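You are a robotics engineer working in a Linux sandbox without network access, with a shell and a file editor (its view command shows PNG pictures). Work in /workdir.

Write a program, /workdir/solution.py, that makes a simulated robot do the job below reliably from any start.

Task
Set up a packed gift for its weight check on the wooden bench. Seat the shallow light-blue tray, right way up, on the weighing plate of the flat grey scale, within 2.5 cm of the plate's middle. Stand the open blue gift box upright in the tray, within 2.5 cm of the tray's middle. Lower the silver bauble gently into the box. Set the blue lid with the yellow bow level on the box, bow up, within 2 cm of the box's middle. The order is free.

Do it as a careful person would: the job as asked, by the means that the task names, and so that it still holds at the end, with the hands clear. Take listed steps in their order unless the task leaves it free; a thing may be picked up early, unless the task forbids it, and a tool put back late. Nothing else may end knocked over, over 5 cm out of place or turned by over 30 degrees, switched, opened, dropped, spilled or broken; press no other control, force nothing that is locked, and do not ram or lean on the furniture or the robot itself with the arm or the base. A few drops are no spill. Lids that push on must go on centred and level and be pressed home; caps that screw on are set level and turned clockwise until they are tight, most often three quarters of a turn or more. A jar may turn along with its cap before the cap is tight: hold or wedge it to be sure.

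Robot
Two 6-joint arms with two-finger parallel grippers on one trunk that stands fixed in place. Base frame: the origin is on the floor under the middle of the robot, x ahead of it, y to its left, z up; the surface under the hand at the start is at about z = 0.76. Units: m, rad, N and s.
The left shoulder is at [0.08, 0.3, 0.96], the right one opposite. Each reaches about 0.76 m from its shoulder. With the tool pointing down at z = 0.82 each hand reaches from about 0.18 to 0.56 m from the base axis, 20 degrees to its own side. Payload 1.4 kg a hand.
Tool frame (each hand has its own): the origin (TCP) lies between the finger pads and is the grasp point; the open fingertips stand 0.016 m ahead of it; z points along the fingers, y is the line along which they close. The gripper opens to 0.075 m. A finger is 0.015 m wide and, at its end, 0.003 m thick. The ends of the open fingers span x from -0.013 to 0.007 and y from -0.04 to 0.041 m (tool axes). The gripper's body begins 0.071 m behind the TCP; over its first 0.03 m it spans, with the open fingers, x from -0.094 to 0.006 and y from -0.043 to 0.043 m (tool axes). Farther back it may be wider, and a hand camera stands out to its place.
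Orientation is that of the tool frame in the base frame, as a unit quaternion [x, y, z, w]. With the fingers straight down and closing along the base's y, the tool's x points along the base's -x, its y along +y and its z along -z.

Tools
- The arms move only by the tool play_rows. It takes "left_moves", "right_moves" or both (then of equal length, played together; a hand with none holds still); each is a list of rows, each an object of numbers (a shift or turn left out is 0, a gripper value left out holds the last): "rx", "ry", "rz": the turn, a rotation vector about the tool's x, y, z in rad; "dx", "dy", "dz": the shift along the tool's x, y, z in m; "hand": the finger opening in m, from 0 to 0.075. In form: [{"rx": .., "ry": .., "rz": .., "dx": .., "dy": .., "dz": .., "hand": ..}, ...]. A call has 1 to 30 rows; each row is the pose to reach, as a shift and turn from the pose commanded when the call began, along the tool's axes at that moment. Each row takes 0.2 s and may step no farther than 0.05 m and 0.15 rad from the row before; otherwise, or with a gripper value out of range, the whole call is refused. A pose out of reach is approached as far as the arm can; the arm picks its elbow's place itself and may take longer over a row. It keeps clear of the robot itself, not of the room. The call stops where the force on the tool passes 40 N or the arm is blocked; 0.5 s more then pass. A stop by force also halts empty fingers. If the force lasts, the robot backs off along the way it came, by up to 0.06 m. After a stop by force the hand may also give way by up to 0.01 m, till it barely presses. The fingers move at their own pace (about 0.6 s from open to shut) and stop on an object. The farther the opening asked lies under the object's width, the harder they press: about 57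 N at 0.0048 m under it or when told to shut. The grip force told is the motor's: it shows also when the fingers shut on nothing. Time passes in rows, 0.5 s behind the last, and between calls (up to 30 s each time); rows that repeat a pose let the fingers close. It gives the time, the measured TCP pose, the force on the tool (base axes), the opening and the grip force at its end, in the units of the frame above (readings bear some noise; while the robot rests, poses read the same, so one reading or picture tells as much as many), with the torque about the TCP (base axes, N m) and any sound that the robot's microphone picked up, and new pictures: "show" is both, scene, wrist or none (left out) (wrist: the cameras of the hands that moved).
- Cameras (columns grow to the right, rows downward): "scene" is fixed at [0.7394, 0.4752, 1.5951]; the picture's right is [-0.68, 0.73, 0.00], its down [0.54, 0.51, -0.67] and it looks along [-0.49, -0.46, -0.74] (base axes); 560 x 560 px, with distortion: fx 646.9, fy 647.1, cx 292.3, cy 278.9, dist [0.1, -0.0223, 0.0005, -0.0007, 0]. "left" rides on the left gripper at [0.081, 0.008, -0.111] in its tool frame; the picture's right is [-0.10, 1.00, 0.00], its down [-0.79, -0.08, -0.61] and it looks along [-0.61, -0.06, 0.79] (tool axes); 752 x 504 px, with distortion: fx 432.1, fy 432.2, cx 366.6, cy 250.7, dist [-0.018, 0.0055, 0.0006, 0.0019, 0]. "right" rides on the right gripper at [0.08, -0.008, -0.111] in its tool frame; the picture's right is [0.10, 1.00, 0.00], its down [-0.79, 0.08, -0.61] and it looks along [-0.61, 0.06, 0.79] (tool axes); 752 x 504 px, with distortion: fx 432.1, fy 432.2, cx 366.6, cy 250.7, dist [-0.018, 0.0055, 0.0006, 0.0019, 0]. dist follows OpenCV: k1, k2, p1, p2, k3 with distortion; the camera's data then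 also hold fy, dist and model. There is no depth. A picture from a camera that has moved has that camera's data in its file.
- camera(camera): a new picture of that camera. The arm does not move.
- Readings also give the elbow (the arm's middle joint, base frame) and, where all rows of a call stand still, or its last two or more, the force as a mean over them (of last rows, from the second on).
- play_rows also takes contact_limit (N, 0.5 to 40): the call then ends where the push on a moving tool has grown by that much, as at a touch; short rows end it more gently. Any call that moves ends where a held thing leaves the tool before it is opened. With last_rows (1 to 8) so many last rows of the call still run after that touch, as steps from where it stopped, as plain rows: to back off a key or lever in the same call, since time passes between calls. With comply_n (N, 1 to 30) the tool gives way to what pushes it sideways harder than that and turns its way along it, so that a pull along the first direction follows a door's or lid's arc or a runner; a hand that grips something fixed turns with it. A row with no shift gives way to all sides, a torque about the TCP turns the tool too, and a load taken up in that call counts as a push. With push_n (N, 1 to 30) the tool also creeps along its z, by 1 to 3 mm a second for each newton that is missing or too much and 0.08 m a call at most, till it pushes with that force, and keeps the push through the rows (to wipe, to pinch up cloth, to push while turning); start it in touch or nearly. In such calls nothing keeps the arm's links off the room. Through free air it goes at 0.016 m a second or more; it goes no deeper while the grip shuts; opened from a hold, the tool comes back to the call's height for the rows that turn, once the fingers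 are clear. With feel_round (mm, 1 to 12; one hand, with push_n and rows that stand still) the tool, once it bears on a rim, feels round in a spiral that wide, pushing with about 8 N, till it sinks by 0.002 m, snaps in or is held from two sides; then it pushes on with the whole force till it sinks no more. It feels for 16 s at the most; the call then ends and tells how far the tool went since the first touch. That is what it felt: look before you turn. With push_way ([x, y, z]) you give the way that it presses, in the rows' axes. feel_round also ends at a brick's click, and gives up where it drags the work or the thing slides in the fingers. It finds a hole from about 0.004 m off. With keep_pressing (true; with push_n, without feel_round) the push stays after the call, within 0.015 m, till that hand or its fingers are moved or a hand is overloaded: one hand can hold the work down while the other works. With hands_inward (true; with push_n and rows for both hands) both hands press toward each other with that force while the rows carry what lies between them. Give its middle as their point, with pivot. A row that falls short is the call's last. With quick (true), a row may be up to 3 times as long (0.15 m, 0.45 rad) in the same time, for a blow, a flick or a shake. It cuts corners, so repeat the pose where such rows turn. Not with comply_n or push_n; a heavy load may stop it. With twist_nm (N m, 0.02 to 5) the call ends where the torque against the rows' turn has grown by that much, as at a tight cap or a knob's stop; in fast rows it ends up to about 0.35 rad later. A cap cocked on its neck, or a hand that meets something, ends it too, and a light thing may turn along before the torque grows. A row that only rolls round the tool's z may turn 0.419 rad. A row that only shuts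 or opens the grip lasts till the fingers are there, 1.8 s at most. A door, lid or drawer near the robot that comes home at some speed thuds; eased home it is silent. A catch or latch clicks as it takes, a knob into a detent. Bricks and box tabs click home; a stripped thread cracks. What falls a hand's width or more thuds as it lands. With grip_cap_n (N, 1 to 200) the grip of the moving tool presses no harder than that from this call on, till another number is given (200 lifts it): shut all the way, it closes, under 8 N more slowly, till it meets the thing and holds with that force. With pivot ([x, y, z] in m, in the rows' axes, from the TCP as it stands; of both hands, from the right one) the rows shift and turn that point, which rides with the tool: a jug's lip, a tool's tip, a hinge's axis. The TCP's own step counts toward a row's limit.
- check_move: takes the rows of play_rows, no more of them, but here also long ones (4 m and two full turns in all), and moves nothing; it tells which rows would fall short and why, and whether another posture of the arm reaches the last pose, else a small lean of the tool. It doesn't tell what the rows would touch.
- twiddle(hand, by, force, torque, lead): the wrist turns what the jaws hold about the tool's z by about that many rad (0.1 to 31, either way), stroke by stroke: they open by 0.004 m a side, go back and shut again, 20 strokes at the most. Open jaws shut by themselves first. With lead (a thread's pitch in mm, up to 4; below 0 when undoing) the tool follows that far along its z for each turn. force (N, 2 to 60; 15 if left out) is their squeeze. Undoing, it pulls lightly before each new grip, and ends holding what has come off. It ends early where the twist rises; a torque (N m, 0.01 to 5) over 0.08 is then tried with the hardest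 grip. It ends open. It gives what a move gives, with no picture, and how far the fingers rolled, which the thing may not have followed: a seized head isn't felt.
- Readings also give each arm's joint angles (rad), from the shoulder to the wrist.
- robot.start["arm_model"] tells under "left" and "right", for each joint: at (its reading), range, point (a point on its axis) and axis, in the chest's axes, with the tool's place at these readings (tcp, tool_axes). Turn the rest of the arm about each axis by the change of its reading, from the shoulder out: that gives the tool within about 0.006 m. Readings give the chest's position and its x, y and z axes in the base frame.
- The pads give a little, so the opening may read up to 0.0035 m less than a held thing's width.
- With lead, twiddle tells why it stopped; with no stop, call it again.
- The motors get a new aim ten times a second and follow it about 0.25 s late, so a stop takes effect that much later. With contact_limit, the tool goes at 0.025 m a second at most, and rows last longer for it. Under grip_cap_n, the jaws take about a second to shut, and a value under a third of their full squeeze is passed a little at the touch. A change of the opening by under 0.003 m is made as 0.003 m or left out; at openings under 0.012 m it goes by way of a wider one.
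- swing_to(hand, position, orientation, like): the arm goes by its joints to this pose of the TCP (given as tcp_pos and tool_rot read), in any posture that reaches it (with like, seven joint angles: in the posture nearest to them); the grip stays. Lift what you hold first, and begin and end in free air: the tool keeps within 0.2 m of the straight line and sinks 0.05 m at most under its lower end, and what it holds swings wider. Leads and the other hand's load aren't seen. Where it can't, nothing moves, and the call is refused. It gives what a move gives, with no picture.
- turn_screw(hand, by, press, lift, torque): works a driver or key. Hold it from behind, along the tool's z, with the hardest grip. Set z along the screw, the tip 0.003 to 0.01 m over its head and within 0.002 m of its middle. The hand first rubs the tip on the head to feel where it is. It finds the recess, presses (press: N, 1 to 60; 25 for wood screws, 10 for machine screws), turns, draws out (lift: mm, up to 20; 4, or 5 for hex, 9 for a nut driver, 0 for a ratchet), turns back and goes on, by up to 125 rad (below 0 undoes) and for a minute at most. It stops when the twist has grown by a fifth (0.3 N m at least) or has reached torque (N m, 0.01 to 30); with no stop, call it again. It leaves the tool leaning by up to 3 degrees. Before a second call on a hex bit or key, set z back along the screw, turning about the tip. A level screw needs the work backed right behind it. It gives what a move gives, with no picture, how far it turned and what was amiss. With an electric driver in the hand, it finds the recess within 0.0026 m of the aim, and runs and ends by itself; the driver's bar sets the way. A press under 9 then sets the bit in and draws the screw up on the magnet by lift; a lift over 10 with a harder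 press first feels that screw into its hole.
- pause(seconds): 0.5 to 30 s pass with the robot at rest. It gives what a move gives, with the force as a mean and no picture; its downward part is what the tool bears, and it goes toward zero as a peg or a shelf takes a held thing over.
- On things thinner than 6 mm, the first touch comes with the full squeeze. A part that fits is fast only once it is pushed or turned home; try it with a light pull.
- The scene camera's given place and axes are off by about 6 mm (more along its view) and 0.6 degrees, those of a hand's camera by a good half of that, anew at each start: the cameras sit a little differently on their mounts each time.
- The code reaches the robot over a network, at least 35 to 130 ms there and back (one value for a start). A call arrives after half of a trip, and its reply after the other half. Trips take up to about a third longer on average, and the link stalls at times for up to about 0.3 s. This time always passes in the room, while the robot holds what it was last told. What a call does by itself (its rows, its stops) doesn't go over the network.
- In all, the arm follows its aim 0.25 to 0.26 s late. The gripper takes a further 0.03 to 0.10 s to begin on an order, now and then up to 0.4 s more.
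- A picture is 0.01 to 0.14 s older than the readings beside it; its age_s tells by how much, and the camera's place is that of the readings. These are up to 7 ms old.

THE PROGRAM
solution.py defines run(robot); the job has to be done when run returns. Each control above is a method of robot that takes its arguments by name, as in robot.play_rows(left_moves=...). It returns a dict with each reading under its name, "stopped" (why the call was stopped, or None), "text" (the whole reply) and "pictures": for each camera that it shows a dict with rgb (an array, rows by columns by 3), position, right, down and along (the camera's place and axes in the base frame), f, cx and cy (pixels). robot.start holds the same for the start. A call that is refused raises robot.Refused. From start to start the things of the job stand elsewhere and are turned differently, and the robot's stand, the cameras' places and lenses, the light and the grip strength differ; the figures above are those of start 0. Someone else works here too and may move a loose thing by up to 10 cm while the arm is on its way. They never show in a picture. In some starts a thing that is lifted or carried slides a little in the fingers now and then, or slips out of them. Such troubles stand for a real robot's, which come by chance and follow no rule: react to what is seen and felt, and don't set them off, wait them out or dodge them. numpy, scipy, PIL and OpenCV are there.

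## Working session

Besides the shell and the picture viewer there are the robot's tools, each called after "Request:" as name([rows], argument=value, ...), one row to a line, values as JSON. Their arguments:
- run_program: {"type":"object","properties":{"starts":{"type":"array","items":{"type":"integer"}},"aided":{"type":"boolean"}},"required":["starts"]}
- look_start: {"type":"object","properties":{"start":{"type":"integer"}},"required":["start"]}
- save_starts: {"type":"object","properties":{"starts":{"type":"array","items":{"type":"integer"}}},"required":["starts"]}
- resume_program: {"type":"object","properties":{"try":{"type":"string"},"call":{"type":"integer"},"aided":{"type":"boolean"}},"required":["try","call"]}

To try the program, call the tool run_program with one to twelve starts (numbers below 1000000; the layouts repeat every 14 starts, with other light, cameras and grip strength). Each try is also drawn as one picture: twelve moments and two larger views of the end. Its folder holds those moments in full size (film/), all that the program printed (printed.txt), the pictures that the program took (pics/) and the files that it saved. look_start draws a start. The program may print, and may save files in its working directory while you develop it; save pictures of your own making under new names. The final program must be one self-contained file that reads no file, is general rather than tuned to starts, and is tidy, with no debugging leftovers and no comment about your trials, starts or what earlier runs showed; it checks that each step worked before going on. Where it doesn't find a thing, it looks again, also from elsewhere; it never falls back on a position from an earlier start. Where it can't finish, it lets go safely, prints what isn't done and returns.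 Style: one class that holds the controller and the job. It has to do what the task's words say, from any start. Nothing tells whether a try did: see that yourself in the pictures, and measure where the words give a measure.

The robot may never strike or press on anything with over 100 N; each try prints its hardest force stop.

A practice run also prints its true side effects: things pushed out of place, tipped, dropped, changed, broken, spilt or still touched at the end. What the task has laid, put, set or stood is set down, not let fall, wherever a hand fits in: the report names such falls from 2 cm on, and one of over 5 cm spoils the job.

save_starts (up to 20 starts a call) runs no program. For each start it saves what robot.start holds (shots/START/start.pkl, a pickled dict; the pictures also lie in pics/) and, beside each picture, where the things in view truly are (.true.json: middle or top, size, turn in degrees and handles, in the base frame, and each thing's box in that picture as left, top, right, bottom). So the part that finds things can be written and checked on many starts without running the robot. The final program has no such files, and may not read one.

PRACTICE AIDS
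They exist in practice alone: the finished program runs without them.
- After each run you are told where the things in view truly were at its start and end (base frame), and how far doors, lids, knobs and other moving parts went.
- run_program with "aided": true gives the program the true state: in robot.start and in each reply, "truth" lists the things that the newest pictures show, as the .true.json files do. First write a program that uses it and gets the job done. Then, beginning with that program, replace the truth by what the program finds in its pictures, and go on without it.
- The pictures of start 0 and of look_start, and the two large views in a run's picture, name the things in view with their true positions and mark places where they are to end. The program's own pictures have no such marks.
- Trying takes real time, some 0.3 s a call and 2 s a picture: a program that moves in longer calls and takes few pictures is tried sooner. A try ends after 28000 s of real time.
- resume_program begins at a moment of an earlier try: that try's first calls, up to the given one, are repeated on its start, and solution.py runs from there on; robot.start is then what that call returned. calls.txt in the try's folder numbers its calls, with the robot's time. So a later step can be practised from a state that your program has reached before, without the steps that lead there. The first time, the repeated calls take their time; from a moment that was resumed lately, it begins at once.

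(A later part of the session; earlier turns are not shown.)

```bash
cd /workdir; cat src/e_plan.py src/f_job.py
```

```text
    # ------------------------------------------------------------ planning

    def strain(self, hand, goals):
        """A cost for each pose that grows as a joint nears its end, and is infinite out of reach."""
        arm = self.arms[hand]
        joints, short = self.joints_for(hand, goals, arm.at)
        margin = np.minimum(joints - np.maximum(arm.limits[0], [-9, -9, 0.45, -9, 0.25, -9]), arm.limits[1] - joints).min(-1)
        return np.where((short < 5e-4) & (margin > 0.06), 0.06 / np.clip(margin, 0.06, 0.6) - 0.1, np.inf)

    def clearance(self, points, things, hand=None):
        """The least distance of each set of points from these things, and from the hand's fellow and the robot's chest."""
        distances = [distance_to(name, T, points) for name, T in things.items()]
        if hand:
            other = self.arms[fellow(hand)]
            forearm = np.linspace(*arm_chain(other, other.joints)[2][2:4], 6)
            distances += [distance_to("hand", self.where(fellow(hand)), points) - 0.04, distance_to("chest", self.chest, points) - 0.024]
            distances += [np.linalg.norm(points - place, axis=-1) - 0.085 for place in forearm]
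        return np.min(distances + [np.full(points.shape[:-1], 1.0)], axis=(0, -1))

    def cost_along(self, hand, tools, things, gap):
        """The cost of each row of tool poses: of the worst strain in it, and of the least room among these things."""
        cost = np.zeros(len(tools))
        for column in tools.swapaxes(0, 1):
            open_ = np.isfinite(cost)
            if open_.any():
                cost[open_] = np.maximum(cost[open_], self.strain(hand, column[open_]))
        points, open_ = hand_points(gap), np.isfinite(cost)
        placed = apply_each(tools[open_].reshape(-1, 4, 4), points)
        room = np.minimum(self.clearance(placed, things, hand), placed[:, points[:, 2] < -0.03, 2].min(1) - BENCH_Z)
        cost[open_] += crowding(room.reshape(-1, tools.shape[1]).min(1))
        return 2 * cost

    def nearness_to_others(self, tools):
        """A cost for each pose that grows as the hand comes near to things that are not part of the job."""
        unknown = OVER_BENCH[~self.free]
        unknown = unknown[self.clearance(unknown[:, None], self.things()) > 0.06]
        distances = KDTree(unknown[:, :2]).query(apply_each(tools, np.vstack(gripper_solids(OPEN) + WRIST_SOLIDS))[..., :2])[0]
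        return 10 * ramp(distances.min(1), 0.12, 0) ** 3

    def seat_offset(self, name):
        """How far off the middle of its base a thing is set: the tray allows for the lid pushing it on, and the box
        leaves the hand room to take the bauble."""
        if name == "box":
            aside = self.relation("tray", "bauble")[0][0, 3]
            return np.array([-0.011 * np.sign(aside) * ramp(abs(aside), 0.16, 0.145), 0])
        return np.array([0, -0.005 * (name == "tray")])

    def choose_way(self, name, hand, hold, grips, costs):
        """The best of these grips (with their costs so far) and the best way to bring a thing onto its base with it."""
        base = self.where(BASES[name])
        homeward = apply(inverse(base), self.arms[hand].points[0])[:2]
        if name == "bauble":
            ways = ways_down(grips[0], homeward)
        else:
            ways = ways_in(name, self.seat_offset(name), yaw_of(inverse(base) @ self.where(name)), homeward)
        stages = np.array([[*way.poses[:-3:-1], way.poses[0], nudged(way.poses[1], difference(*way.poses[:2]) / 2)] for way in ways])
        tools = base @ stages[:, None] @ grips[None, :, None]
        things = self.things(name, *[BASES[name]] * (name != "bauble"))
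        total = self.cost_along(hand, tools.reshape(-1, *tools.shape[2:]), things, hold.widths[1]).reshape(len(ways), -1)
        total += costs + np.array([[way.cost] for way in ways])
        i, j = np.unravel_index(total.argmin(), total.shape)
        return SimpleNamespace(cost=total[i, j], hand=hand, hold=hold, grip=grips[j], way=ways[i])

    def grip_costs(self, name, T, hand, hold):
        """What each grip of a hold costs on a thing that stands at T. Grips like those that were tried before cost more."""
        tools = T @ hold.poses
        raised = shifted(tools, UP * hold.rise)
        costs = self.cost_along(hand, np.stack([tools, raised, raised @ pose((0, 0, -BACK))], 1), self.things(name), hold.opening)
        costs += hold.costs + (name == "bauble") * self.nearness_to_others(tools)
        return costs + sum(0.3 + 0.7 * ramp(apart(hold.poses, grip), 0.06, 0) for *tried, grip in self.attempts if tried == [name, hand])

    def choose_grip(self, name, T):
        """The best hand, grip and way for bringing a thing from T to its place. A delicate hold needs a thing to stand as it stood."""
        plans = [SimpleNamespace(cost=np.inf)]
        for hand, hold in product(HANDS, HOLDS[name]):
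            if hold.delicate and name in self.handled:
                continue
            costs = self.grip_costs(name, T, hand, hold)
            chosen = np.argsort(costs)[:min(np.isfinite(costs).sum(), 1 if name == "bauble" else len(costs))]
            if len(chosen):
                plans.append(self.choose_way(name, hand, hold, hold.poses[chosen], costs[chosen]))
        return min(plans, key=lambda plan: plan.cost)

    def free_places(self, name):
        """Other poses for a thing, on the bare bench before the robot; the nearest first."""
        T = self.where(name)
        places = np.array([flat_pose(x, y, BENCH_Z + SHAPES[name].radius, quarter * np.pi / 2)
                           for x, y, quarter in product((0.32, 0.36, 0.4), np.arange(-0.28, 0.29, 0.04), range(4))])
        points = apply_each(places, thing_points(name))
        bare = distance_to(name, T, points) < 0.03
        for view in self.views.values():
            bare |= before_wood(view, apply(inverse(self.where(view.camera)), points))
        places = places[(bare.mean(1) > 0.8) & (self.clearance(points, self.things(name)) > 0.02) & (apart(places, T) > 0.03)]
        return places[np.argsort(apart(places, T, 0.04))]

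    def bulk(self, hand, gap=0.0):
        """Points (tool frame) that fill a hand and what it holds."""
        points, load = hand_points(max(gap, self.gap(hand))), self.held_by(hand)
        return np.vstack([points, apply(self.frames[load].pose, thing_points(load))]) if load else points

    def depth(self, hand):
        """How deep a hand or its load reaches in among the things under it; below 0 where it is over them."""
        return depth_among(self.things(self.held_by(hand)), apply(self.where(hand), self.bulk(hand)))

    def withdraw(self, hand):
        """Lifts a hand out from among things; where it cannot reach straight up, it leans back as it rises."""
        T, rise = self.where(hand), self.depth(hand) + 0.014
        if rise > 0.006:
            outward = (T[:3, 3] - self.arms[hand].points[0]) * [1, 1, 0]
            outward /= np.linalg.norm(outward)
            goals = nudged(T, np.array([np.r_[UP * rise - outward * back, np.cross(outward, UP) * lean]
                                        for back, lean in ((0, 0), (0, 0.08), (0, 0.16), (0.01, 0.16), (0.03, 0.16))]))
            self.glide(hand, goals[np.argmin(np.minimum(self.strain(hand, goals), 9) + 0.5 * np.arange(len(goals)))], 0.015)

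    def route(self, hand, goal, gap):
        """The lowest clear way to a pose: it runs sideways near the robot and reaches out along x."""
        start, points, things = self.where(hand), self.bulk(hand, gap), self.things(self.held_by(hand))

        def room_along(way):
            placed = apply_each(way, points)
            return np.minimum(self.clearance(placed, things, hand), placed[..., 2].min(1) - BENCH_Z + 0.006)

        near, far = sorted((start, goal), key=lambda T: T[0, 3])
        halfway = nudged(start, difference(goal, start) / 2)
        corner = np.array([max(near[0, 3], PARK_REACH), far[1, 3], halfway[2, 3]]) - halfway[:3, 3]
        for bend in (1.0, 0.6, 0.0) if np.linalg.norm(corner) > 0.06 else (0.0,):
            middle = shifted(halfway, bend * corner)
            way = np.vstack([[start], between(start, middle), between(middle, goal)[1:], [goal]])
            wanted = np.min([room_along(way[[end]]) - 0.003 + 0.1 * apart(way, way[end]) for end in (0, -1)], axis=0)
            while way[:, 2, 3].max() < BENCH_Z + 0.36:
                blocked = room_along(way)[1:-1] < np.minimum(wanted, 0.018)[1:-1]
                if not blocked.any():
                    if np.isfinite(self.strain(hand, way[apart(way, start) > 0.02])).all():
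                        return way
                    break
                way[:, 2, 3] = taut(way[:, 2, 3] + np.pad(0.007 * (np.convolve(blocked, np.ones(3))[1:-1] > 0), 1))
        raise Trouble(f"the {hand} hand has no clear way")

    def travel(self, hand, goal, gap=None):
        self.withdraw(hand)
        if apart(goal, self.where(hand)) > 0.025:
            self.sweep(hand, self.route(hand, goal, gap or 0.0), gap=gap)
        elif gap and abs(gap - self.gap(hand)) > 0.003:
            self.set_fingers(hand, gap)

    def watch(self, hand, target):
        """Brings a free hand to where its camera has a good, slanting view of a point."""
        arm, mount = self.arms[hand], self.frames[hand + "_camera"].pose
        ahead = target - arm.points[0]
        sight = mount[:3, :3] @ [0, -0.27, 0.96]
        poses, costs = [], []
        for swing in np.radians([-30, -15, 0, 15, 30]):
            for tilt in np.radians([5, 15, 25, 35, 45]):
                for distance in (0.3, 0.34, 0.38, 0.43, 0.5):
                    axes = hand_axes(np.arctan2(ahead[1], ahead[0]) + swing, tilt)
                    poses.append(pose(target - axes @ (mount[:3, 3] + distance * sight), axes))
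                    costs.append(4 * distance + abs(tilt - 0.35) + 0.6 * abs(swing))
        poses = np.array(poses)
        clear = self.clearance(apply_each(poses, hand_points(OPEN)), self.things(), hand)
        costs = costs + self.strain(hand, poses) + crowding(clear / 2.5)
        if not np.isfinite(costs.min()):
            raise Trouble(f"the {hand} hand has no place to watch from")
        self.travel(hand, poses[costs.argmin()], OPEN)

    def park(self, hand):
        side = 1 if hand == "left" else -1
        self.travel(hand, pose((PARK_REACH, 0.27 * side, PARK_HEIGHT), hand_axes(-0.3 * side, 0.26)), OPEN)

    # ------------------------------------------------------------ finding

    def find(self, name):
        """Looks for a thing from one place after another, till a hand's camera has vouched for it."""
        targets = [self.where(name)[:3, 3]] if name in self.frames else []
        for target in targets + [np.array([x, y, BENCH_Z]) for x, y in LOOKOUTS]:
            hand = HANDS[int(target[1] < 0)]
            self.park(fellow(hand))
            try:
                self.watch(hand, target)
            except Trouble:
                continue
            self.look(hand)
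            if (self.seen(name) or self.seek(name)) and name in self.vouched:
                self.park(hand)
                return
        if name != "bauble" or name not in self.handled or not self.is_placed(name):
            raise Trouble(f"the {name} is nowhere to be seen")
        # It left the fingers over the box and has not come out of it: the walls hide it.
        self.vouched.add(name)
        self.park(hand)

    def confirm(self, names, *cameras):
        """Looks again and makes sure of these things. Of a held bauble, which the fingers hide, their gap tells enough."""
        self.look(*cameras)
        for name in names:
            parent = self.frames[name].parent
            if not (self.seen(name) or name == "bauble" and parent in HANDS and self.holds(parent) or self.seek_near(name)):
                raise Trouble(f"the {name} is not where it was")

    def is_placed(self, name):
        T = self.relation(BASES[name], name)[0]
        return (np.abs(T[:3, 3] - SEATS[name]) < SLACK[name]).all() and lean_of(T) < LEAN_SLACK[name]

    def way_to_middle(self):
        """The level shift that would bring the tray to the middle of the plate."""
        return (apply(self.where("scale"), PLATE_MIDDLE) - self.where("tray")[:3, 3]) * (1 - UP)

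    def is_gone(self, name):
        """Whether the current views show something else where a thing should be."""
        match = 0
        for view in self.views.values():
            T = self.relation(view.camera, name)[0]
            match += colour_match(view, name, T[None, :3, :3], T[None, :3, 3], self.others_in(view, name))[0][0]
        return match < -0.1

    def survey(self):
        """Clears the hands away, looks at everything and notes which things are in their places."""
        for hand in HANDS:
            self.let_go(hand)
        for hand in sorted(HANDS, key=lambda hand: self.where(hand)[0, 3]):
            self.park(hand)
        self.look("scene", *HANDS)
        built_in = {BASES[name] for name in self.placed} | self.placed
        lost = [name for name in SEARCH_ORDER if not self.seen(name) and (name not in built_in or self.is_gone(name))]
        lost = [name for name in lost if not self.seek(name)]
        for name in SEARCH_ORDER:
            if name in lost or name not in self.vouched:
                self.find(name)
        placed = {name for name in BASES if self.is_placed(name)}
        if np.linalg.norm(self.way_to_middle()) > OFF_MIDDLE:
            placed -= {"tray", "lid"}
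        for name, base in BASES.items():
            if name in placed and self.frames[name].parent != base:
                self.rest(name, base, SEATS[name][2])
                self.attach(name, base)
        self.placed = placed

    # ------------------------------------------------------------ handling

    def holds(self, hand):
        least, most = self.hold.widths
        return least <= self.gap(hand) < most and self.readings[hand + "_grip_force"] > 4

    def pick(self, name, hand, hold, grip):
        def above(rise, back=0.0):
            return shifted(self.where(name) @ grip @ pose((0, 0, -back)), UP * rise)

        self.attempts.append((name, hand, grip))
        self.travel(hand, above(hold.rise, BACK), hold.opening)
        self.confirm([name], "scene", hand)
        last = (self.creep, ON_CAP) if hold.delicate else (self.settle, FINE)
        for rise, approach, tolerance in ((hold.rise, self.settle, ROUGH), (0.0, *last)):
            for _ in range(3):
                if not np.isfinite(self.cost_along(hand, above(rise)[None, None], self.things(name), hold.opening)[0]):
                    raise Trouble(f"the {hand} hand cannot get at the {name}")
                approach(hand, above(rise), tolerance)
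                self.confirm([name], "scene", hand)
                if self.is_at(hand, above(rise), tolerance):
                    break
            else:
                raise Trouble(f"the {hand} hand does not come to the {name}")
        self.hold, self.put_aside_at = hold, self.where(hand)
        self.handled.add(name)
        if name == "bauble":
            self.set_fingers(hand, 0.0, 10, grip_cap_n=7)
        self.set_fingers(hand, 0.0, 6, grip_cap_n=hold.squeeze)
        self.loosen(name, LOOSE)
        self.attach(name, hand)
        if not self.holds(hand):
            raise Trouble(f"the {hand} hand did not get hold of the {name}")
        self.glide(hand, shifted(self.where(hand), UP * 0.02), 0.012)
        self.loosen(name, LOOSE)
        self.confirm([name], "scene", hand)

    def tool_for(self, name, place):
        """The hand's pose that has a held thing at this place in the frame of its base."""
        return self.where(BASES[name]) @ place @ inverse(self.frames[name].pose)

    def steer(self, name, hand, way, stage, cameras, tolerance):
        """Brings a held thing to a stage of its way, by what the cameras show of it and its base."""
        def aim():
            return hand, self.tool_for(name, way.poses[stage]), tolerance, apply(self.frames[name].pose, way.lead)

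        for _ in range(4):
            self.settle(*aim())
            self.loosen(name, SHAKEN)
            self.confirm([name], *cameras)
            if not self.seen(BASES[name]) and self.is_gone(BASES[name]):
                raise Trouble(f"the {BASES[name]} is not where it was")
            if self.is_at(*aim()):
                return
        raise Trouble(f"the {name} does not come over its place")

    def touch_down(self, hand, goal):
        """Lowers a held thing till it bears; at the goal it would just touch."""
        for depth in (0.002, 0.004, 0.006):
            self.glide(hand, shifted(goal, -UP * depth), 0.005, free=False)
            if self.where(hand)[2, 3] < goal[2, 3] + 0.001:
                break

    def fit_in(self, name, hand, way, cameras):
        """Slides a leaning thing till its low side bears and brings it level; says whether it went in."""
        base = self.where(BASES[name])
        for place in way.poses[2:-1]:
            self.glide(hand, base @ place @ inverse(self.frames[name].pose), 0.004, free=False)
        self.loosen(name, LOOSE / 2)
        self.allow_for_push()
        self.confirm([name], *cameras)
        T = self.relation(BASES[name], name)[0]
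        highest = apply(T, rounded_ring(*SHAPES[name].half, 0))[:, 2].max()
        return (np.abs(T[:2, 3]) < SLACK[name][:2]).all() and highest < SHAPES[BASES[name]].height - 0.003

    def centre_tray(self, hand, way, cameras):
        """Slides the tray toward the middle of the plate by the held lid, whose rim reaches over the box in it."""
        for _ in range(3):
            shift = self.way_to_middle()
            if not OFF_MIDDLE / 2 < np.linalg.norm(shift) < 0.05:
                break
            self.glide(hand, shifted(self.tool_for("lid", way.poses[-1]), shift + UP * 0.012), 0.004, free=False)
            tray = self.frames["tray"]
            tray.pose = shifted(tray.pose, shift @ self.where(tray.parent)[:3, :3])
            self.loosen("lid", LOOSE / 2)
            self.allow_for_push()
            self.confirm(["lid"], *cameras)

    def release(self, name, hand, way_out=()):
        self.set_fingers(hand, min(self.gap(hand) + self.hold.parting, OPEN), 3)
        self.attach(name, None)
        self.loosen(name, LOOSE)
        self.allow_for_push()
        for goal in way_out:
            self.glide(hand, goal, 0.012)
        self.withdraw(hand)

    def make_handy(self, name, bound):
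        """Moves a thing to a free place from which it can be brought at a cost under the bound; says whether there was one."""
        self.look("scene", *HANDS)
        hold, best = HOLDS[name][0], None
        taking = np.array([self.grip_costs(name, self.where(name), hand, hold) for hand in HANDS])
        for place in self.free_places(name)[:12]:
            costs = taking + [self.grip_costs(name, place, hand, hold) for hand in HANDS]
            onward = self.choose_grip(name, place).cost if np.isfinite(costs.min()) else np.inf
            if onward < bound:
                bound, best = onward - 0.3, (place, *np.unravel_index(costs.argmin(), costs.shape))
        if best:
            place, i, j = best
            self.pick(name, HANDS[i], hold, hold.poses[j])
            self.put_aside_at = place @ inverse(self.frames[name].pose)
            self.let_go(HANDS[i])
        return bool(best)

    def bring(self, name):
        plan = self.choose_grip(name, self.where(name))
        if plan.cost >= AWKWARD[name] and self.make_handy(name, plan.cost - 1.5):
            return
        if not np.isfinite(plan.cost):
            raise Trouble(f"no hand can bring the {name} to its place")
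        hand, base, close_fit = plan.hand, BASES[name], name in ("box", "lid")
        self.pick(name, hand, plan.hold, plan.grip)
        plan = self.choose_way(name, hand, plan.hold, inverse(self.frames[name].pose)[None], 0.0)
        if not np.isfinite(plan.cost):
            raise Trouble(f"the {name} hangs so that it cannot be brought to its place")
        way, cameras = plan.way, ("scene", hand)
        self.travel(hand, self.tool_for(name, way.poses[0]))
        self.loosen(name, LOOSE / 2)
        self.look(*cameras)
        if close_fit or not self.seen(base) or name == "tray" and not self.seen(name):
            self.watch(fellow(hand), apply(self.where(base), SEATS[name]))
            cameras = ("scene", fellow(hand))
            self.confirm([name, base], *cameras)
        for _ in range(3):
            self.steer(name, hand, way, 0, cameras, ROUGH)
            self.steer(name, hand, way, 1, cameras, ROUGH if name == "tray" else FINE)
            if not close_fit or self.fit_in(name, hand, way, cameras):
                break
        else:
            raise Trouble(f"the {name} does not go in")
        if name == "lid":
            self.centre_tray(hand, way, cameras)
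        self.touch_down(hand, self.tool_for(name, way.poses[-1]))
        self.release(name, hand, self.tool_for(name, way.poses[1::-1]) if name == "bauble" else ())
        if name == "bauble":
            self.drop_estimate(name)
        self.look(*cameras)

    def drop_estimate(self, name):
        """Takes it that a thing has come to stand on what is under it."""
        T = self.where(name)
        floor = floor_at(name, self.things(name), T[None, :3, 3])[0] + SHAPES[name].radius
        self.assume(name, flat_pose(*T[:2, 3], floor, yaw_of(T)), 2 * LOOSE)

    def let_go(self, hand):
        """Sets down what a hand still holds: where it was taken up if there is a way there, else where it is."""
        name = self.held_by(hand)
        if name and self.holds(hand):
            with suppress(Trouble):
                self.park(fellow(hand))
                self.travel(hand, shifted(self.put_aside_at, UP * self.hold.rise))
            self.touch_down(hand, shifted(self.where(hand), UP * min(self.depth(hand), 0)))
            self.release(name, hand)
        elif name:
            self.release(name, hand)
            self.drop_estimate(name)
            self.vouched.discard(name)

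    # ------------------------------------------------------------ the job

    def say(self, text):
        print(text)

    def begin(self):
        for camera, picture in self.robot.start["pictures"].items():
            self.take(camera, picture)
        for name in SEARCH_ORDER:
            self.seek(name)

    def run(self):
        self.begin()
        for rounds_left in range(ROUNDS, -1, -1):
            try:
                self.survey()
                # A tray with the box in it is not lifted again; it is slid into place with the lid.
                waiting = [name for name in BASES if name not in self.placed and (name != "tray" or "box" not in self.placed)]
                if not waiting or not rounds_left:
                    break
                self.bring(waiting[0])
            except (Trouble, self.robot.Refused) as trouble:
                self.say(f"Trouble: {trouble}.")
        waiting = [name for name in BASES if name not in self.placed]
        self.say(f"Not in place: {', '.join(waiting)}." if waiting else "The gift is packed and stands on the scale.")


def run(robot):
    GiftJob(robot).run()
```

```bash
cd /workdir; cat devtail.py; cat tmp/d.sh; cat tmp/snap.py; cat tmp/t45.py; cat tmp/t40.py
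```

```text
import pickle, time
RESUME=None
np.set_printoptions(precision=1, suppress=True, linewidth=200)
NAMES={'weighing tray':'tray','gift box':'box','box lid':'lid','parcel scale':'scale','round bauble':'bauble'}
class Spy:
    def __init__(s,robot):
        s.r=robot;s.start=robot.start;s.Refused=robot.Refused;s.n=0;s.truth=robot.start.get('truth');s.log=[];s.pics=3
    def __getattr__(s,name):
        def f(**k):
            o=getattr(s.r,name)(**k);s.n+=1;s.pics+=len(o.get('pictures') or {})
            if o.get('truth'):s.truth=o['truth']
            s.log.append((name,k,{a:b for a,b in o.items() if a!='pictures'}))
            return o
        return f
def mmdeg(d):return np.r_[d[:3]*1000,np.degrees(d[3:])]
class DevJob(GiftJob):
    def __init__(s,robot):
        s.f=open('dev.txt','w',buffering=1);spy=Spy(robot)
        if RESUME:spy.start=pickle.load(open('/workdir/shots/0/start.pkl','rb'))
        super().__init__(spy);s.grip=np.eye(4)
    def p(s,*a):print('#%d'%s.robot.n,*a,file=s.f)
    def say(s,t):s.p('SAY',t);print(t)
    def take(s,camera,picture):
        state=pickle.dumps((s.frames,s.arms,s.spread,s.readings and {k:v for k,v in s.readings.items() if k!='pictures'}))
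        before=s.things()
        super().take(camera,picture);v=s.views[camera];out=''
        pickle.dump((camera,{k:(cv2.imencode('.png',x)[1] if k=='rgb' else x) for k,x in picture.items()},state),open('snap%03d.pkl'%s.robot.n if s.robot.n else 'snap000%s.pkl'%camera,'wb'))
        for n in before:
            if n in v.seen:f=v.seen[n];out+=' %s:%d/%d/%.2f/%.2f/s%.0f'%(n,f.count,f.against,f.share,f.hue,f.surprise)
            else:
                f=s.best_fit(v,n)
                if f is not None:out+=' (%s:%d/%d/%.2f/%.2f)'%(n,f.count,f.against,f.share,f.hue)
        s.p('look',camera,'pic',s.robot.pics-1,out)
    def truth(s,*names):
        for t in s.robot.truth or ():
            n=NAMES.get(t['name'])
            if n in names and 'centre' in t:
                e=''
                if n in s.frames:
                    T=s.where(n);e='est %s yaw %.1f lean %.1f'%(T[:3,3]*1000,np.degrees(yaw_of(T)),np.degrees(lean_of(T)))
                s.p('   truth',n,t['centre'],t['foot_top_z'],t['yaw'],t['tilt'],e)
    def sweep(s,hand,way,*a,**k):
        goal=way[-1];d0=apart(goal,s.where(hand))
        try:super().sweep(hand,way,*a,**k)
        finally:s.p('glide',hand,'%.0f'%(d0*1000),'to',(goal[:3,3]*1000).round(),'top %.0f'%(way[:,2,3].max()*1000),'err',mmdeg(difference(s.where(hand),goal)),'F',s.readings[hand+'_force'],'gap',s.gap(hand))
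    def set_fingers(s,hand,gap,*a,**k):
        r=super().set_fingers(hand,gap,*a,**k);s.p('fingers',hand,gap,k,'->',s.gap(hand),s.readings[hand+'_grip_force'],r or '');return r
    def choose_grip(s,name,*a,**k):
        p=super().choose_grip(name,*a,**k)
        if not np.isfinite(p.cost):s.p('PLAN none',name,a[0][:2,3],np.degrees(yaw_of(a[0])));return p
        T=a[0]@p.grip;P=s.where(BASES[name])@p.way.poses[-1];G=P@p.grip;hd=lambda T:np.degrees(np.arctan2(-T[0,1],T[1,1]))
        s.p('PLAN %s%s %s tilt %.0f>%.0f hd %.0f>%.0f at %s seat %s c%.2f'%(name,'(cap)'*p.hold.delicate,p.hand,np.degrees(np.arccos(-T[2,2])),np.degrees(np.arccos(-G[2,2])),hd(T),hd(G),((G-P)[:2,3]*1000).round(),((p.way.poses[-1][:3,3]-SEATS[name])*1000).round(),p.cost));s.grip=p.grip;return p
    def choose_way(s,name,hand,hold,grips,costs):
        p=super().choose_way(name,hand,hold,grips,costs)
        if np.ndim(costs)==0:G=s.where(BASES[name])@p.way.poses[-1]@p.grip;s.p('WAY tilt %.0f hd %.0f seat %s c%.2f'%(np.degrees(np.arccos(-G[2,2])),np.degrees(np.arctan2(-G[0,1],G[1,1])),((p.way.poses[-1][:3,3]-SEATS[name])*1000).round(),p.cost))
        return p
    def settle(s,hand,goal,tol,*a,**k):
        n=s.robot.n;super().settle(hand,goal,tol,*a,**k);e=s.miss(hand,goal,tol,*a)[0];s.p('settle %d calls miss %.1f'%(s.robot.n-n,np.linalg.norm(e)),mmdeg(e*tol))
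    def creep(s,hand,goal,tol):
        n=s.robot.n;super().creep(hand,goal,tol);e=s.miss(hand,goal,tol)[0];s.p('creep %d calls miss %.1f'%(s.robot.n-n,np.linalg.norm(e)),mmdeg(e*tol))
    def confirm(s,names,*c):
        try:super().confirm(names,*c)
        finally:
          if names:
            n=names[0];s.truth(*names)
            if s.frames[n].parent in HANDS:s.p('   in hand',mmdeg(difference(inverse(s.frames[n].pose),s.grip)))
            if len(names)>1 or s.is_placed(n):
                T=s.relation(BASES[n],n)[0];s.p('   rel',n,(T[:3,3]-SEATS[n])*1000,'yaw %.1f lean %.1f doubt %.1f'%(np.degrees(wrapped(yaw_of(T),np.pi/2)),np.degrees(lean_of(T)),1000*s.doubt(BASES[n],n)))
    def pick(s,name,hand,hold,grip):
        s.grip=grip;s.p('PICK',name,hand,(s.where(name)@grip)[:3,3]*1000);super().pick(name,hand,hold,grip)
    def fit_in(s,*a):
        r=super().fit_in(*a);s.p('FIT_IN',a[0],r);return r
    def seek_near(s,name):
        r=super().seek_near(name);s.p('seek_near',name,r);return r
    def begin(s):
        if not RESUME:return super().begin()
        import glob
        s.frames,s.arms,s.spread,s.readings,s.vouched,s.placed,s.put_aside_at,s.free,*more=pickle.load(open('/workdir/runs/'+RESUME[0]+'/state%03d.pkl'%RESUME[1],'rb'));s.robot.n=RESUME[1]
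        if more:s.hold,s.handled=more
    def survey(s):
        pickle.dump((s.frames,s.arms,s.spread,{k:v for k,v in s.readings.items() if k!='pictures'},s.vouched,s.placed,s.put_aside_at,s.free,s.hold,s.handled),open('state%03d.pkl'%s.robot.n,'wb'))
        s.p('SURVEY');super().survey();s.truth(*SHAPES);s.p('placed',s.placed,*['%s %s %.1f'%(n,(s.relation(BASES[n],n)[0][:3,3]-SEATS[n])*1000,np.degrees(lean_of(s.relation(BASES[n],n)[0]))) for n in s.placed])
    def seek(s,name,*a,**k):
        r=super().seek(name,*a,**k);s.p('seek',name,r,s.where(name)[:3,3]*1000 if r else '',[c for c,v in s.views.items() if name in v.seen]);return r
    def done(s):
        pickle.dump(s.robot.log,open('log.pkl','wb'))
def run(robot):
    j=DevJob(robot)
    try:j.run()
    except Exception:
        import traceback;j.p('CRASH',traceback.format_exc());print('CRASH')
    finally:j.done()
_ct=GiftJob.centre_tray
def ct(s,*a):
    s.p('CENTRE before',s.way_to_middle()*1000);_ct(s,*a);s.p('CENTRE after',s.way_to_middle()*1000)
DevJob.centre_tray=ct
#!/bin/bash
# d.sh RUNPREFIX from to [grep -v pattern]
awk -v a=$2 -v b=$3 '{n=substr($1,2)+0; if(n>=a&&n<=b)print}' $(ls -d /workdir/runs/$1* | head -1)/dev.txt | grep -vE "${4:-zzzz}" | cut -c1-${W:-190}
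exec(open('/workdir/tmp/off.py').read())
def load(run,n):
    d=sorted(glob.glob(f'/workdir/runs/{run}*'))[0]
    camera,pic,state=pickle.load(open(f'{d}/snap{n:03d}.pkl','rb'));pic['rgb']=cv2.imdecode(pic['rgb'],1)
    j=GiftJob(SimpleNamespace(start=START));j.frames,j.arms,j.spread,j.readings=pickle.loads(state)
    for c in j.wood:
        q=pickle.load(open(f'{d}/snap000{c}.pkl','rb'))[1];j.wood[c]=wood_in(dict(rgb=cv2.imdecode(q['rgb'],1)))
    for h,a in j.arms.items():
        if not hasattr(a,'read'):j.note_readings(h);a.mount=inverse(a.read)@camera_pose(pic)
    return j,camera,pic
START=pickle.load(open('/workdir/shots/0/start.pkl','rb'))
def draw(j,camera,only=None,dots=True):
    v=j.views[camera];sc=2 if camera=='scene' else 1.5;im=cv2.resize(v.rgb[:,:,::-1],None,fx=sc,fy=sc,interpolation=cv2.INTER_CUBIC);txt=''
    cov=cv2.resize(v.covered,im.shape[1::-1])>0.5
    im[cov]=im[cov]*[1,0.8,1]+[0,0,20]*(im[cov]<230)
    for n in j.things():
        f=v.seen.get(n) or j.best_fit(v,n)
        if f is None or (only and n not in only):continue
        txt+=(' %s:%d/%d/%.2f/%.2f/%.2f' if n in v.seen else ' (%s:%d/%d/%.2f/%.2f/%.2f)')%(n,f.count,f.against,f.share,f.match,f.hue)
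        px=project(v,apply(f.pose,f.edges.places))[0]
        if dots:
          for t,h,g in zip(px,f.edges.hit,f.good):
            cv2.circle(im,tuple(((t+0.5)*sc*16-8).astype(int)),24,(0,255,0) if g else (0,0,255) if h else (255,0,255),-1,cv2.LINE_AA,4)
    if camera=='scene':
        c=project(v,apply(inverse(j.where('scene')),j.where(only[0] if only else 'scale')[:3,3]+UP*0.04))[0]*sc
        x,y=int(np.clip(c[0]-282,0,im.shape[1]-564)),int(np.clip(c[1]-189,0,im.shape[0]-378));im=cv2.resize(im[y:y+378,x:x+564],None,fx=2,fy=2)
    else:im=np.ascontiguousarray(im[::-1,::-1])
    return im,txt
if __name__=='__main__':
    ims=[];only=[a for a in sys.argv[2:] if a in SHAPES]
    for n in [int(a) for a in sys.argv[2:] if a.isdigit()]:
        j,camera,pic=load(sys.argv[1],n);j.take(camera,pic);im,txt=draw(j,camera,only,'-n' not in sys.argv);print(n,camera,txt)
        cv2.putText(im,str(n),(5,30),0,1,(0,0,255),2);ims.append(im)
    cols=1 if len(ims)==1 else 2 if len(ims)<=4 else 3
    mosaic(ims,'/workdir/tmp/a.png',cols,{1:1100,2:750,3:600}[cols])
exec(open('/workdir/tmp/snap.py').read().split("if __name__")[0])
ims=[]
for spec in sys.argv[1:]:
    run,n,name=spec.split(':');j,c,p=load(run,int(n));j.take(c,p);im,txt=draw(j,c,[name]);print(spec,c,txt);cv2.putText(im,spec,(5,30),0,1,(0,0,255),2);ims.append(im)
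mosaic(ims,'/workdir/tmp/a.png',2 if len(ims)<=4 else 3,750 if len(ims)<=4 else 600)
import sys;a=sys.argv;sys.argv=a[:1]
exec(open('/workdir/tmp/snap.py').read().split("if __name__")[0])
run,name=a[1],a[2];ims=[]
for n in map(int,a[3:]):
    j,camera,pic=load(run,n);tr=j.track;j.track=lambda *a:None;j.take(camera,pic);v=j.views[camera]
    ft=fit_thing
    def spy(view,nm,start,guess,spread,others,reach=10):
        f=ft(view,nm,start,guess,spread,others,reach)
        if f is not None:print(n,nm,'reach %.0f'%reach,'start',difference(start,guess)*1000,'fit',difference(f.pose,guess)*1000,f.count,f.against,'%.2f %.2f %.2f'%(f.share,f.match,f.hue),'merit %.0f'%merit_of(f),'sd',np.sqrt(np.diag(spread))*1000)
        return f
    fit_thing=spy;j.best_fit(v,name);fit_thing=ft
    im=cv2.resize(v.rgb[:,:,::-1],None,fx=1.5,fy=1.5)
    for m in j.things():
        G=j.relation(v.camera,m)[0];e=edge_points(v,SHAPES[m],G)
        if e:
            for t in project(v,apply(G,e[0]))[0]:cv2.circle(im,tuple(((t+0.5)*1.5*16-8).astype(int)),24,(0,0,255),-1,cv2.LINE_AA,4)
    ims.append(np.ascontiguousarray(im[::-1,::-1]))
mosaic(ims,'/workdir/tmp/a.png',2,750)
```

```bash
cd /workdir; W=190 tmp/d.sh 028_start24 100 260
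```

```text
#100 glide left 434 to [663. 159. 885.] top 979 err [-0.8  1.6 -2.6 -0.   0.3  0.7] F [-1.4, 0.7, 1.1] gap 0.036
#101 look scene pic 52  lid:58/0/1.00/0.92/s1 box:88/0/0.97/0.99/s3 scale:45/0/1.00/0.71/s1 bauble:28/1/0.76/0.90/s1
#102 look left pic 53  bauble:50/0/0.86/0.95/s3
#102    truth bauble [0.709, 0.174, 0.797] [0.76, 0.835] 94.0 0 est [702.8 182.7 789.9] yaw 0.2 lean 0.0
#103 glide left 40 to [692. 176. 863.] top 884 err [ 0.3 -0.3  4.  -0.1 -0.1 -0. ] F [-5.2, 1.5, 0.8] gap 0.036
#106 settle 4 calls miss 0.7 [-0.4 -0.  -1.   1.3 -0.3  0.3]
#107 look scene pic 54  lid:58/0/1.00/0.93/s0 box:85/0/0.97/0.99/s3 scale:45/0/1.00/0.71/s1 bauble:28/2/0.76/0.88/s1
#108 look left pic 55  bauble:58/0/0.89/0.96/s3
#108    truth bauble [0.709, 0.174, 0.797] [0.76, 0.835] 94.0 0 est [702.9 182.9 789.9] yaw 0.2 lean 0.0
#109 glide left 23 to [692. 176. 840.] top 863 err [ 0.3 -1.1  0.5 -0.5  0.1 -0.2] F [-2.1, 1.0, 1.8] gap 0.036
#119 creep 11 calls miss 0.5 [-0.7  0.6  0.  -0.6  0.5 -0.2]
#120 look scene pic 56  lid:58/0/1.00/0.93/s0 box:83/0/0.97/0.99/s2 scale:45/0/1.00/0.71/s1 bauble:23/1/0.79/0.86/s0
#121 look left pic 57  bauble:85/2/0.83/0.61/s2
#121    truth bauble [0.709, 0.174, 0.797] [0.76, 0.835] 94.0 0 est [702.9 182.7 789.9] yaw 0.2 lean 0.0
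#122 fingers left 0.0 {'grip_cap_n': 7} -> 0.0142 6.7 
#123 fingers left 0.0 {'grip_cap_n': 15} -> 0.0139 14.2 
#124 glide left 20 to [692. 177. 854.] top 854 err [ 0.8  0.2 -1.2 -0.  -0.1  0.1] F [4.1, -1.0, -1.5] gap 0.0139
#125 look scene pic 58  lid:58/0/1.00/0.93/s0 box:84/0/0.97/0.99/s2 scale:45/0/1.00/0.71/s1 bauble:22/2/0.71/0.87/s2
#126 look left pic 59  bauble:89/0/0.82/0.75/s1
#126    truth bauble [0.709, 0.174, 0.816] [0.778, 0.853] 94.0 0 est [703.5 182.9 809.2] yaw 0.3 lean 0.1
#126    in hand [ 0.8  1.  -1.9  0.6 -0.4  0.2]
#126 WAY tilt 57 hd 1 seat [  0. -24.   0.] c1.25
#128 glide left 233 to [623.  -9. 961.] top 973 err [ 0.   1.2  1.4  0.1 -0.1  0.4] F [0.7, 0.9, 2.0] gap 0.0139
#129 look scene pic 60  lid:58/0/1.00/0.93/s0 box:78/0/0.97/0.97/s1 scale:45/0/1.00/0.72/s0 bauble:32/0/0.78/0.96/s2
#130 look left pic 61  bauble:92/0/0.84/0.97/s1
#131 settle 1 calls miss 1.0 [ 0.1 -1.5  1.7  0.4 -0.6  0.2]
#132 look scene pic 62  lid:58/0/1.00/0.93/s0 box:78/0/0.97/0.97/s1 scale:45/0/1.00/0.72/s0 bauble:37/0/0.90/0.95/s1
#133 look left pic 63  bauble:93/0/0.85/0.97/s1
#133    truth bauble [0.643, -0.016, 0.924] [0.882, 0.966] 64.0 8 est [640.7  -8.6 917.5] yaw -29.7 lean 8.3
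#133    in hand [ 0.5  0.8 -1.6  0.6 -0.4  0.2]
#134 glide left 79 to [662.  -9. 893.] top 959 err [-0.7 -0.9 -0.9 -0.3 -0.1 -0.1] F [-7.6, 5.4, -1.1] gap 0.0139
#134 settle 1 calls miss 1.0 [0.6 1.  0.9 0.3 0.1 0.1]
#135 look scene pic 64  lid:58/0/1.00/0.93/s0 box:77/0/0.96/0.96/s1 scale:45/0/1.00/0.72/s0 bauble:22/0/0.85/0.96/s3
#136 look left pic 65  box:75/0/1.00/0.84/s5 (bauble:13/0/0.45/0.70)
#136    truth bauble [0.673, -0.018, 0.854] [0.816, 0.892] 64.0 1 est [668.7  -9.1 847.3] yaw -29.4 lean 0.9
#136    in hand [ 1.1  0.9 -2.1  0.9 -0.4  0.2]
#143 settle 7 calls miss 4.0 [ 0.4 -1.2  6.9 -1.3 -0.1 -0.2]
#144 look scene pic 66  lid:58/0/1.00/0.93/s0 box:76/0/0.95/0.96/s1 scale:45/0/1.00/0.72/s0 bauble:21/0/0.95/0.96/s3
#145 look left pic 67  box:76/0/0.99/0.88/s7
#145    truth bauble [0.675, -0.012, 0.847] [0.809, 0.886] 65.0 2 est [671.5  -3.6 841.3] yaw -29.4 lean 1.6
#145    in hand [ 1.3  0.5 -2.4  1.  -0.5  0.1]
#150 settle 5 calls miss 0.6 [-0.2 -0.3  0.5 -0.2 -0.8 -0.1]
#151 look scene pic 68  lid:58/0/1.00/0.93/s0 box:77/0/0.96/0.96/s1 scale:45/0/1.00/0.72/s0 bauble:24/0/0.92/0.96/s8
#152 look left pic 69  box:73/0/1.00/0.90/s29 (bauble:5/0/0.14/0.80)
#152    truth bauble [0.671, -0.014, 0.855] [0.817, 0.894] 65.0 2 est [668.6  -6.  849.6] yaw -29.3 lean 1.5
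#152    in hand [ 1.7  0.4 -2.9  0.9 -0.6  0. ]
#155 settle 3 calls miss 0.8 [-0.2 -0.3  1.3  0.4  0.1  0. ]
#156 look scene pic 70  lid:58/0/1.00/0.93/s0 box:77/0/0.96/0.96/s1 scale:45/0/1.00/0.72/s0 bauble:23/0/0.96/0.96/s3
#157 look left pic 71  box:74/0/1.00/0.81/s11 (bauble:9/0/0.31/0.85)
#157    truth bauble [0.675, -0.016, 0.853] [0.815, 0.891] 65.0 1 est [671.3  -8.  847.6] yaw -29.4 lean 1.0
#157    in hand [ 1.9  0.4 -3.2  0.9 -0.6 -0. ]
#157 SAY Trouble: the bauble does not come over its place.
#157 SURVEY
#158 glide left 75 to [661.  -8. 963.] top 963 err [ 5.3 -3.4  0.2 -0.2 -0.3  0.1] F [8.7, -5.6, 0.4] gap 0.0139
#159 glide left 222 to [693. 177. 863.] top 977 err [-0.2 -1.2 -3.5 -0.3  0.5  0. ] F [-7.9, 3.7, 1.5] gap 0.0139
#160 glide left 29 to [693. 176. 830.] top 860 err [ 2.   0.9  1.4  0.  -0.5  0.2] F [1.9, -1.2, 3.0] gap 0.0139
#161 fingers left 0.0259 {} -> 0.0259 0.0 
#162 glide left 30 to [695. 177. 862.] top 862 err [-0.9  0.2 -2.8  0.2  0.3  0.2] F [-1.1, 0.0, -2.4] gap 0.0259
#164 glide left 464 to [270. 270. 980.] top 980 err [-0.4  0.6 -0.7  0.3  0.3  0.2] F [-2.4, -1.7, -1.7] gap 0.0749
#165 look scene pic 72  lid:58/0/1.00/0.92/s0 (tray:12/0/1.00/0.93) box:88/0/0.97/0.99/s1 scale:45/0/1.00/0.71/s0 bauble:34/1/0.92/0.89/s1
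#166 look left pic 73  lid:89/0/0.96/0.90/s1 (tray:13/0/1.00/0.91) (box:19/0/1.00/0.98) bauble:33/1/0.79/0.66/s2
#167 look right pic 74  lid:93/0/0.96/0.94/s1 box:41/0/0.98/0.98/s1 scale:25/0/0.96/0.86/s1
#167    truth tray [0.655, -0.017, 0.784] [0.778, 0.79] -90.0 0 est [650.6  -8.7 778. ] yaw 90.2 lean 0.2
#167    truth box [0.653, -0.019, 0.828] [0.78, 0.877] -90.0 0 est [648.8  -9.4 779.7] yaw 90.9 lean 0.3
#167    truth bauble [0.714, 0.173, 0.797] [0.757, 0.837] 95.0 4 est [707.  182.1 789.8] yaw 0.8 lean 0.6
#167    truth lid [0.406, -0.044, 0.786] [0.76, 0.812] 67.0 0 est [401.9 -38.8 760. ] yaw 67.6 lean 0.2
#167 placed {'box', 'tray'} box [-0.7  1.9 -0.3] 0.2 tray [-3.3 -3.  -0.4] 0.3
#167 PLAN bauble left tilt 45>57 hd 1>1 at [-9. -0.] seat [  0. -24.  26.] c22.23
#167 PICK bauble left [698.5 182.  792.6]
#169 glide left 430 to [670. 182. 863.] top 979 err [ 1.1  1.1  6.2 -0.1 -0.7  0.1] F [-1.8, 0.2, 1.6] gap 0.0749
#170 look scene pic 75  lid:58/0/1.00/0.93/s0 (tray:6/0/1.00/0.93) box:88/0/0.97/0.99/s1 scale:45/0/1.00/0.71/s0 bauble:28/1/0.76/0.90/s1
#171 look left pic 76  tray:30/0/0.91/0.85/s2 box:54/0/0.98/0.93/s2 (scale:9/0/1.00/0.40) bauble:72/3/0.81/0.83/s4
#171    truth bauble [0.714, 0.173, 0.797] [0.757, 0.837] 95.0 4 est [706.4 183.  789.1] yaw 0.8 lean 0.6
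#172 glide left 44 to [698. 183. 834.] top 869 err [ 1.2 -4.4  4.2 -0.5 -0.7 -0.3] F [-8.1, 1.0, 0.6] gap 0.0749
#178 settle 7 calls miss 1.6 [ 1.4  2.7 -0.7  0.2 -0.5  0.2]
#179 look scene pic 77  lid:58/0/1.00/0.93/s0 box:88/0/0.97/0.99/s1 scale:45/0/1.00/0.71/s0 bauble:27/1/0.84/0.86/s0
#180 look left pic 78  tray:34/0/0.94/0.80/s1 box:45/0/0.87/0.88/s0 (scale:12/0/0.92/0.40) bauble:106/2/0.88/0.72/s6
#180    truth bauble [0.714, 0.173, 0.797] [0.757, 0.837] 95.0 4 est [706.2 183.  789.2] yaw 0.8 lean 0.6
#187 settle 7 calls miss 1.4 [ 2.   1.1  2.1 -1.4 -0.9 -0.1]
#188 look scene pic 79  lid:58/0/1.00/0.93/s0 box:88/0/0.97/0.99/s1 scale:45/0/1.00/0.71/s0 bauble:27/1/0.87/0.86/s0
#189 look left pic 80  tray:32/0/0.94/0.80/s0 box:46/0/0.90/0.88/s0 (scale:12/0/0.92/0.40) bauble:107/2/0.89/0.71/s2
#189    truth bauble [0.714, 0.173, 0.797] [0.757, 0.837] 95.0 4 est [706.3 182.9 789.2] yaw 0.8 lean 0.6
#193 settle 4 calls miss 0.9 [ 0.2  1.5  1.2 -0.9 -0.8 -0.1]
#194 look scene pic 81  lid:58/0/1.00/0.93/s0 box:88/0/0.97/0.99/s1 scale:45/0/1.00/0.71/s1 bauble:28/1/0.88/0.81/s0
#195 look left pic 82  tray:33/0/0.94/0.80/s0 box:46/0/0.90/0.88/s0 (scale:12/0/0.92/0.40) bauble:104/2/0.87/0.76/s3
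#195    truth bauble [0.714, 0.173, 0.797] [0.757, 0.837] 95.0 4 est [706.3 182.9 789.2] yaw 0.8 lean 0.6
#196 glide left 40 to [698. 183. 792.] top 832 err [ -0.8   8.9 -12.3   0.5   0.8   0.6] F [-3.5, 0.8, 1.0] gap 0.0749
#202 settle 7 calls miss 1.4 [-1.7 -0.8  0.8  0.2 -0.2 -0. ]
#203 look scene pic 83  lid:58/0/1.00/0.93/s0 box:88/0/0.97/0.99/s1 scale:45/0/1.00/0.71/s0 (bauble:12/1/0.71/0.34)
#204 look left pic 84  (tray:26/0/0.96/0.55) bauble:102/0/0.85/0.58/s13
#204    truth bauble [0.714, 0.18, 0.797] [0.755, 0.84] 95.0 8 est [706.  183.1 789.2] yaw 0.8 lean 0.6
#206 settle 2 calls miss 1.0 [ 0.1 -0.1 -1.5  0.1 -0.7 -0.1]
#207 look scene pic 85  lid:58/0/1.00/0.93/s0 box:88/0/0.97/0.99/s1 scale:45/0/1.00/0.71/s0 (bauble:12/1/0.60/0.30)
#208 look left pic 86  (tray:11/4/0.34/0.57) bauble:107/0/0.89/0.58/s27
#208    truth bauble [0.714, 0.18, 0.797] [0.755, 0.84] 95.0 8 est [705.8 183.2 789.2] yaw 0.8 lean 0.6
#209 fingers left 0.0 {'grip_cap_n': 7} -> 0.059 10.4 
#210 fingers left 0.0 {'grip_cap_n': 12} -> 0.059 10.5 
#211 glide left 20 to [698. 180. 815.] top 815 err [ 0.5  1.1  3.2  0.1 -0.4  0. ] F [2.2, 0.1, -2.3] gap 0.059
#212 look scene pic 87  lid:58/0/1.00/0.93/s0 box:88/0/0.97/0.99/s1 scale:45/0/1.00/0.71/s0 (bauble:15/1/0.71/0.49)
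#213 look left pic 88  tray:28/0/0.93/0.68/s6 box:48/1/0.98/0.40/s11 bauble:80/0/0.89/0.54/s0
#213    truth bauble [0.715, 0.177, 0.82] [0.779, 0.861] 94.0 5 est [709.8 184.5 811.5] yaw 0.9 lean 0.5
#213    in hand [-1.1  0.   3.  -0.5  0.7  0.4]
#213 WAY tilt 57 hd 1 seat [  0. -24.  26.] c17.04
#215 glide left 235 to [630. -10. 922.] top 935 err [-1.   3.9  0.8  0.2  0.1 -0.3] F [-1.0, 1.9, 1.0] gap 0.059
#216 look scene pic 89  lid:55/0/1.00/0.93/s0 box:76/0/0.97/0.94/s1 scale:45/0/1.00/0.72/s0 bauble:28/0/0.88/0.79/s3
#217 look left pic 90  box:62/0/1.00/0.94/s5 bauble:75/0/0.83/0.81/s1
#222 settle 5 calls miss 0.7 [-0.3  0.  -1.3  1.2  0.5  0.2]
#223 look scene pic 91  lid:54/0/1.00/0.93/s0 box:76/0/0.97/0.96/s1 scale:45/0/1.00/0.73/s0 bauble:23/0/0.79/0.81/s0
#224 look left pic 92  box:75/0/1.00/0.92/s2 bauble:80/0/0.89/0.80/s1
#224    truth bauble [0.643, -0.019, 0.927] [0.881, 0.974] 93.0 19 est [641.2 -10.6 921.1] yaw 1.1 lean 22.6
#224    in hand [-1.6  0.1  3.1 -0.4  0.7  0.4]
#225 glide left 57 to [661.  -9. 878.] top 923 err [-0.7 -2.4 -1.8 -0.4  0.  -0.2] F [-1.4, -0.2, 0.0] gap 0.059
#226 settle 2 calls miss 0.9 [-0.1  0.7  1.2 -0.4  0.4 -0. ]
#227 look scene pic 93  lid:55/0/1.00/0.93/s0 box:72/0/0.94/0.89/s1 scale:45/0/1.00/0.72/s0 bauble:20/0/0.77/0.83/s3
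#228 look left pic 94  box:46/0/0.61/0.88/s2 bauble:33/0/0.85/0.71/s1
#228    truth bauble [0.673, -0.018, 0.879] [0.837, 0.922] 94.0 9 est [671.   -9.8 872.7] yaw 0.4 lean 12.7
#228    in hand [-1.   0.1  3.1 -0.4  0.7  0.3]
#235 settle 7 calls miss 1.9 [ 0.6 -0.3 -3.1  1.   0.   0.1]
#236 look scene pic 95  lid:55/0/1.00/0.93/s0 box:72/0/0.92/0.93/s1 scale:45/0/1.00/0.72/s0 bauble:26/0/0.93/0.74/s0
#237 look left pic 96  box:42/0/0.55/0.85/s1 bauble:35/0/0.81/0.41/s1
#237    truth bauble [0.674, -0.017, 0.883] [0.841, 0.926] 94.0 9 est [671.1  -8.7 877. ] yaw 0.6 lean 12.3
#237    in hand [-1.   0.1  2.9 -0.4  0.7  0.3]
#243 settle 6 calls miss 0.9 [-0.2 -0.4  1.2  0.8  0.5  0.1]
#244 look scene pic 97  lid:55/0/1.00/0.93/s0 box:72/0/0.92/0.93/s1 scale:45/0/1.00/0.72/s0 bauble:23/0/0.79/0.75/s1
#245 look left pic 98  box:45/0/0.62/0.85/s1 bauble:32/0/0.84/0.68/s1
#245    truth bauble [0.676, -0.017, 0.88] [0.837, 0.923] 94.0 9 est [673.1  -9.  873.1] yaw 0.5 lean 12.8
#245    in hand [-0.9  0.1  3.1 -0.4  0.7  0.3]
#246 glide left 35 to [662. -10. 842.] top 877 err [-1.4  0.  -3.   0.2  0.  -0. ] F [2.4, -0.9, 0.7] gap 0.059
#247 fingers left 0.0655 {} -> 0.065 0.1 
#248 glide left 40 to [662. -10. 879.] top 879 err [ 2.8  0.1 19.8 -1.3 -1.5  0.2] F [-8.6, 5.5, -0.7] gap 0.065
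#249 glide left 45 to [630. -10. 922.] top 922 err [ -0.8   2.2 -14.7   1.1   1.2  -0.1] F [6.8, -3.9, -0.4] gap 0.065
#250 look scene pic 99  lid:53/0/1.00/0.93/s0 (tray:17/0/1.00/0.93) box:82/0/0.95/0.93/s0 scale:45/0/1.00/0.73/s0 (bauble:16/0/0.89/0.95)
#251 look left pic 100  box:100/0/1.00/0.88/s7
#251 SURVEY
#253 glide left 470 to [270. 270. 980.] top 980 err [-2.5 -1.5 -3.3 -0.1  0.2 -0.4] F [-1.4, -1.3, -1.5] gap 0.0749
#254 look scene pic 101  lid:58/0/1.00/0.92/s0 (tray:18/0/1.00/0.93) box:88/0/0.97/0.99/s1 scale:45/0/1.00/0.71/s0 (bauble:15/0/0.88/0.92)
#255 look left pic 102  lid:85/0/0.96/0.89/s1 (tray:13/0/1.00/0.91) box:20/0/1.00/0.98/s1
#256 look right pic 103  lid:92/0/0.97/0.94/s3 box:41/0/0.98/0.98/s1 scale:28/0/1.00/0.82/s3
#256 seek bauble False  []
#258 glide right 325 to [532. -80. 954.] top 981 err [ 1.1  0.3  3.2 -0.1 -0.2 -0. ] F [-6.5, -2.6, -1.2] gap 0.0749
#259 look right pic 104  tray:30/0/0.97/0.90/s9 box:145/0/0.99/0.95/s2 scale:37/0/1.00/0.88/s2 bauble:33/0/0.89/0.84/s1
```

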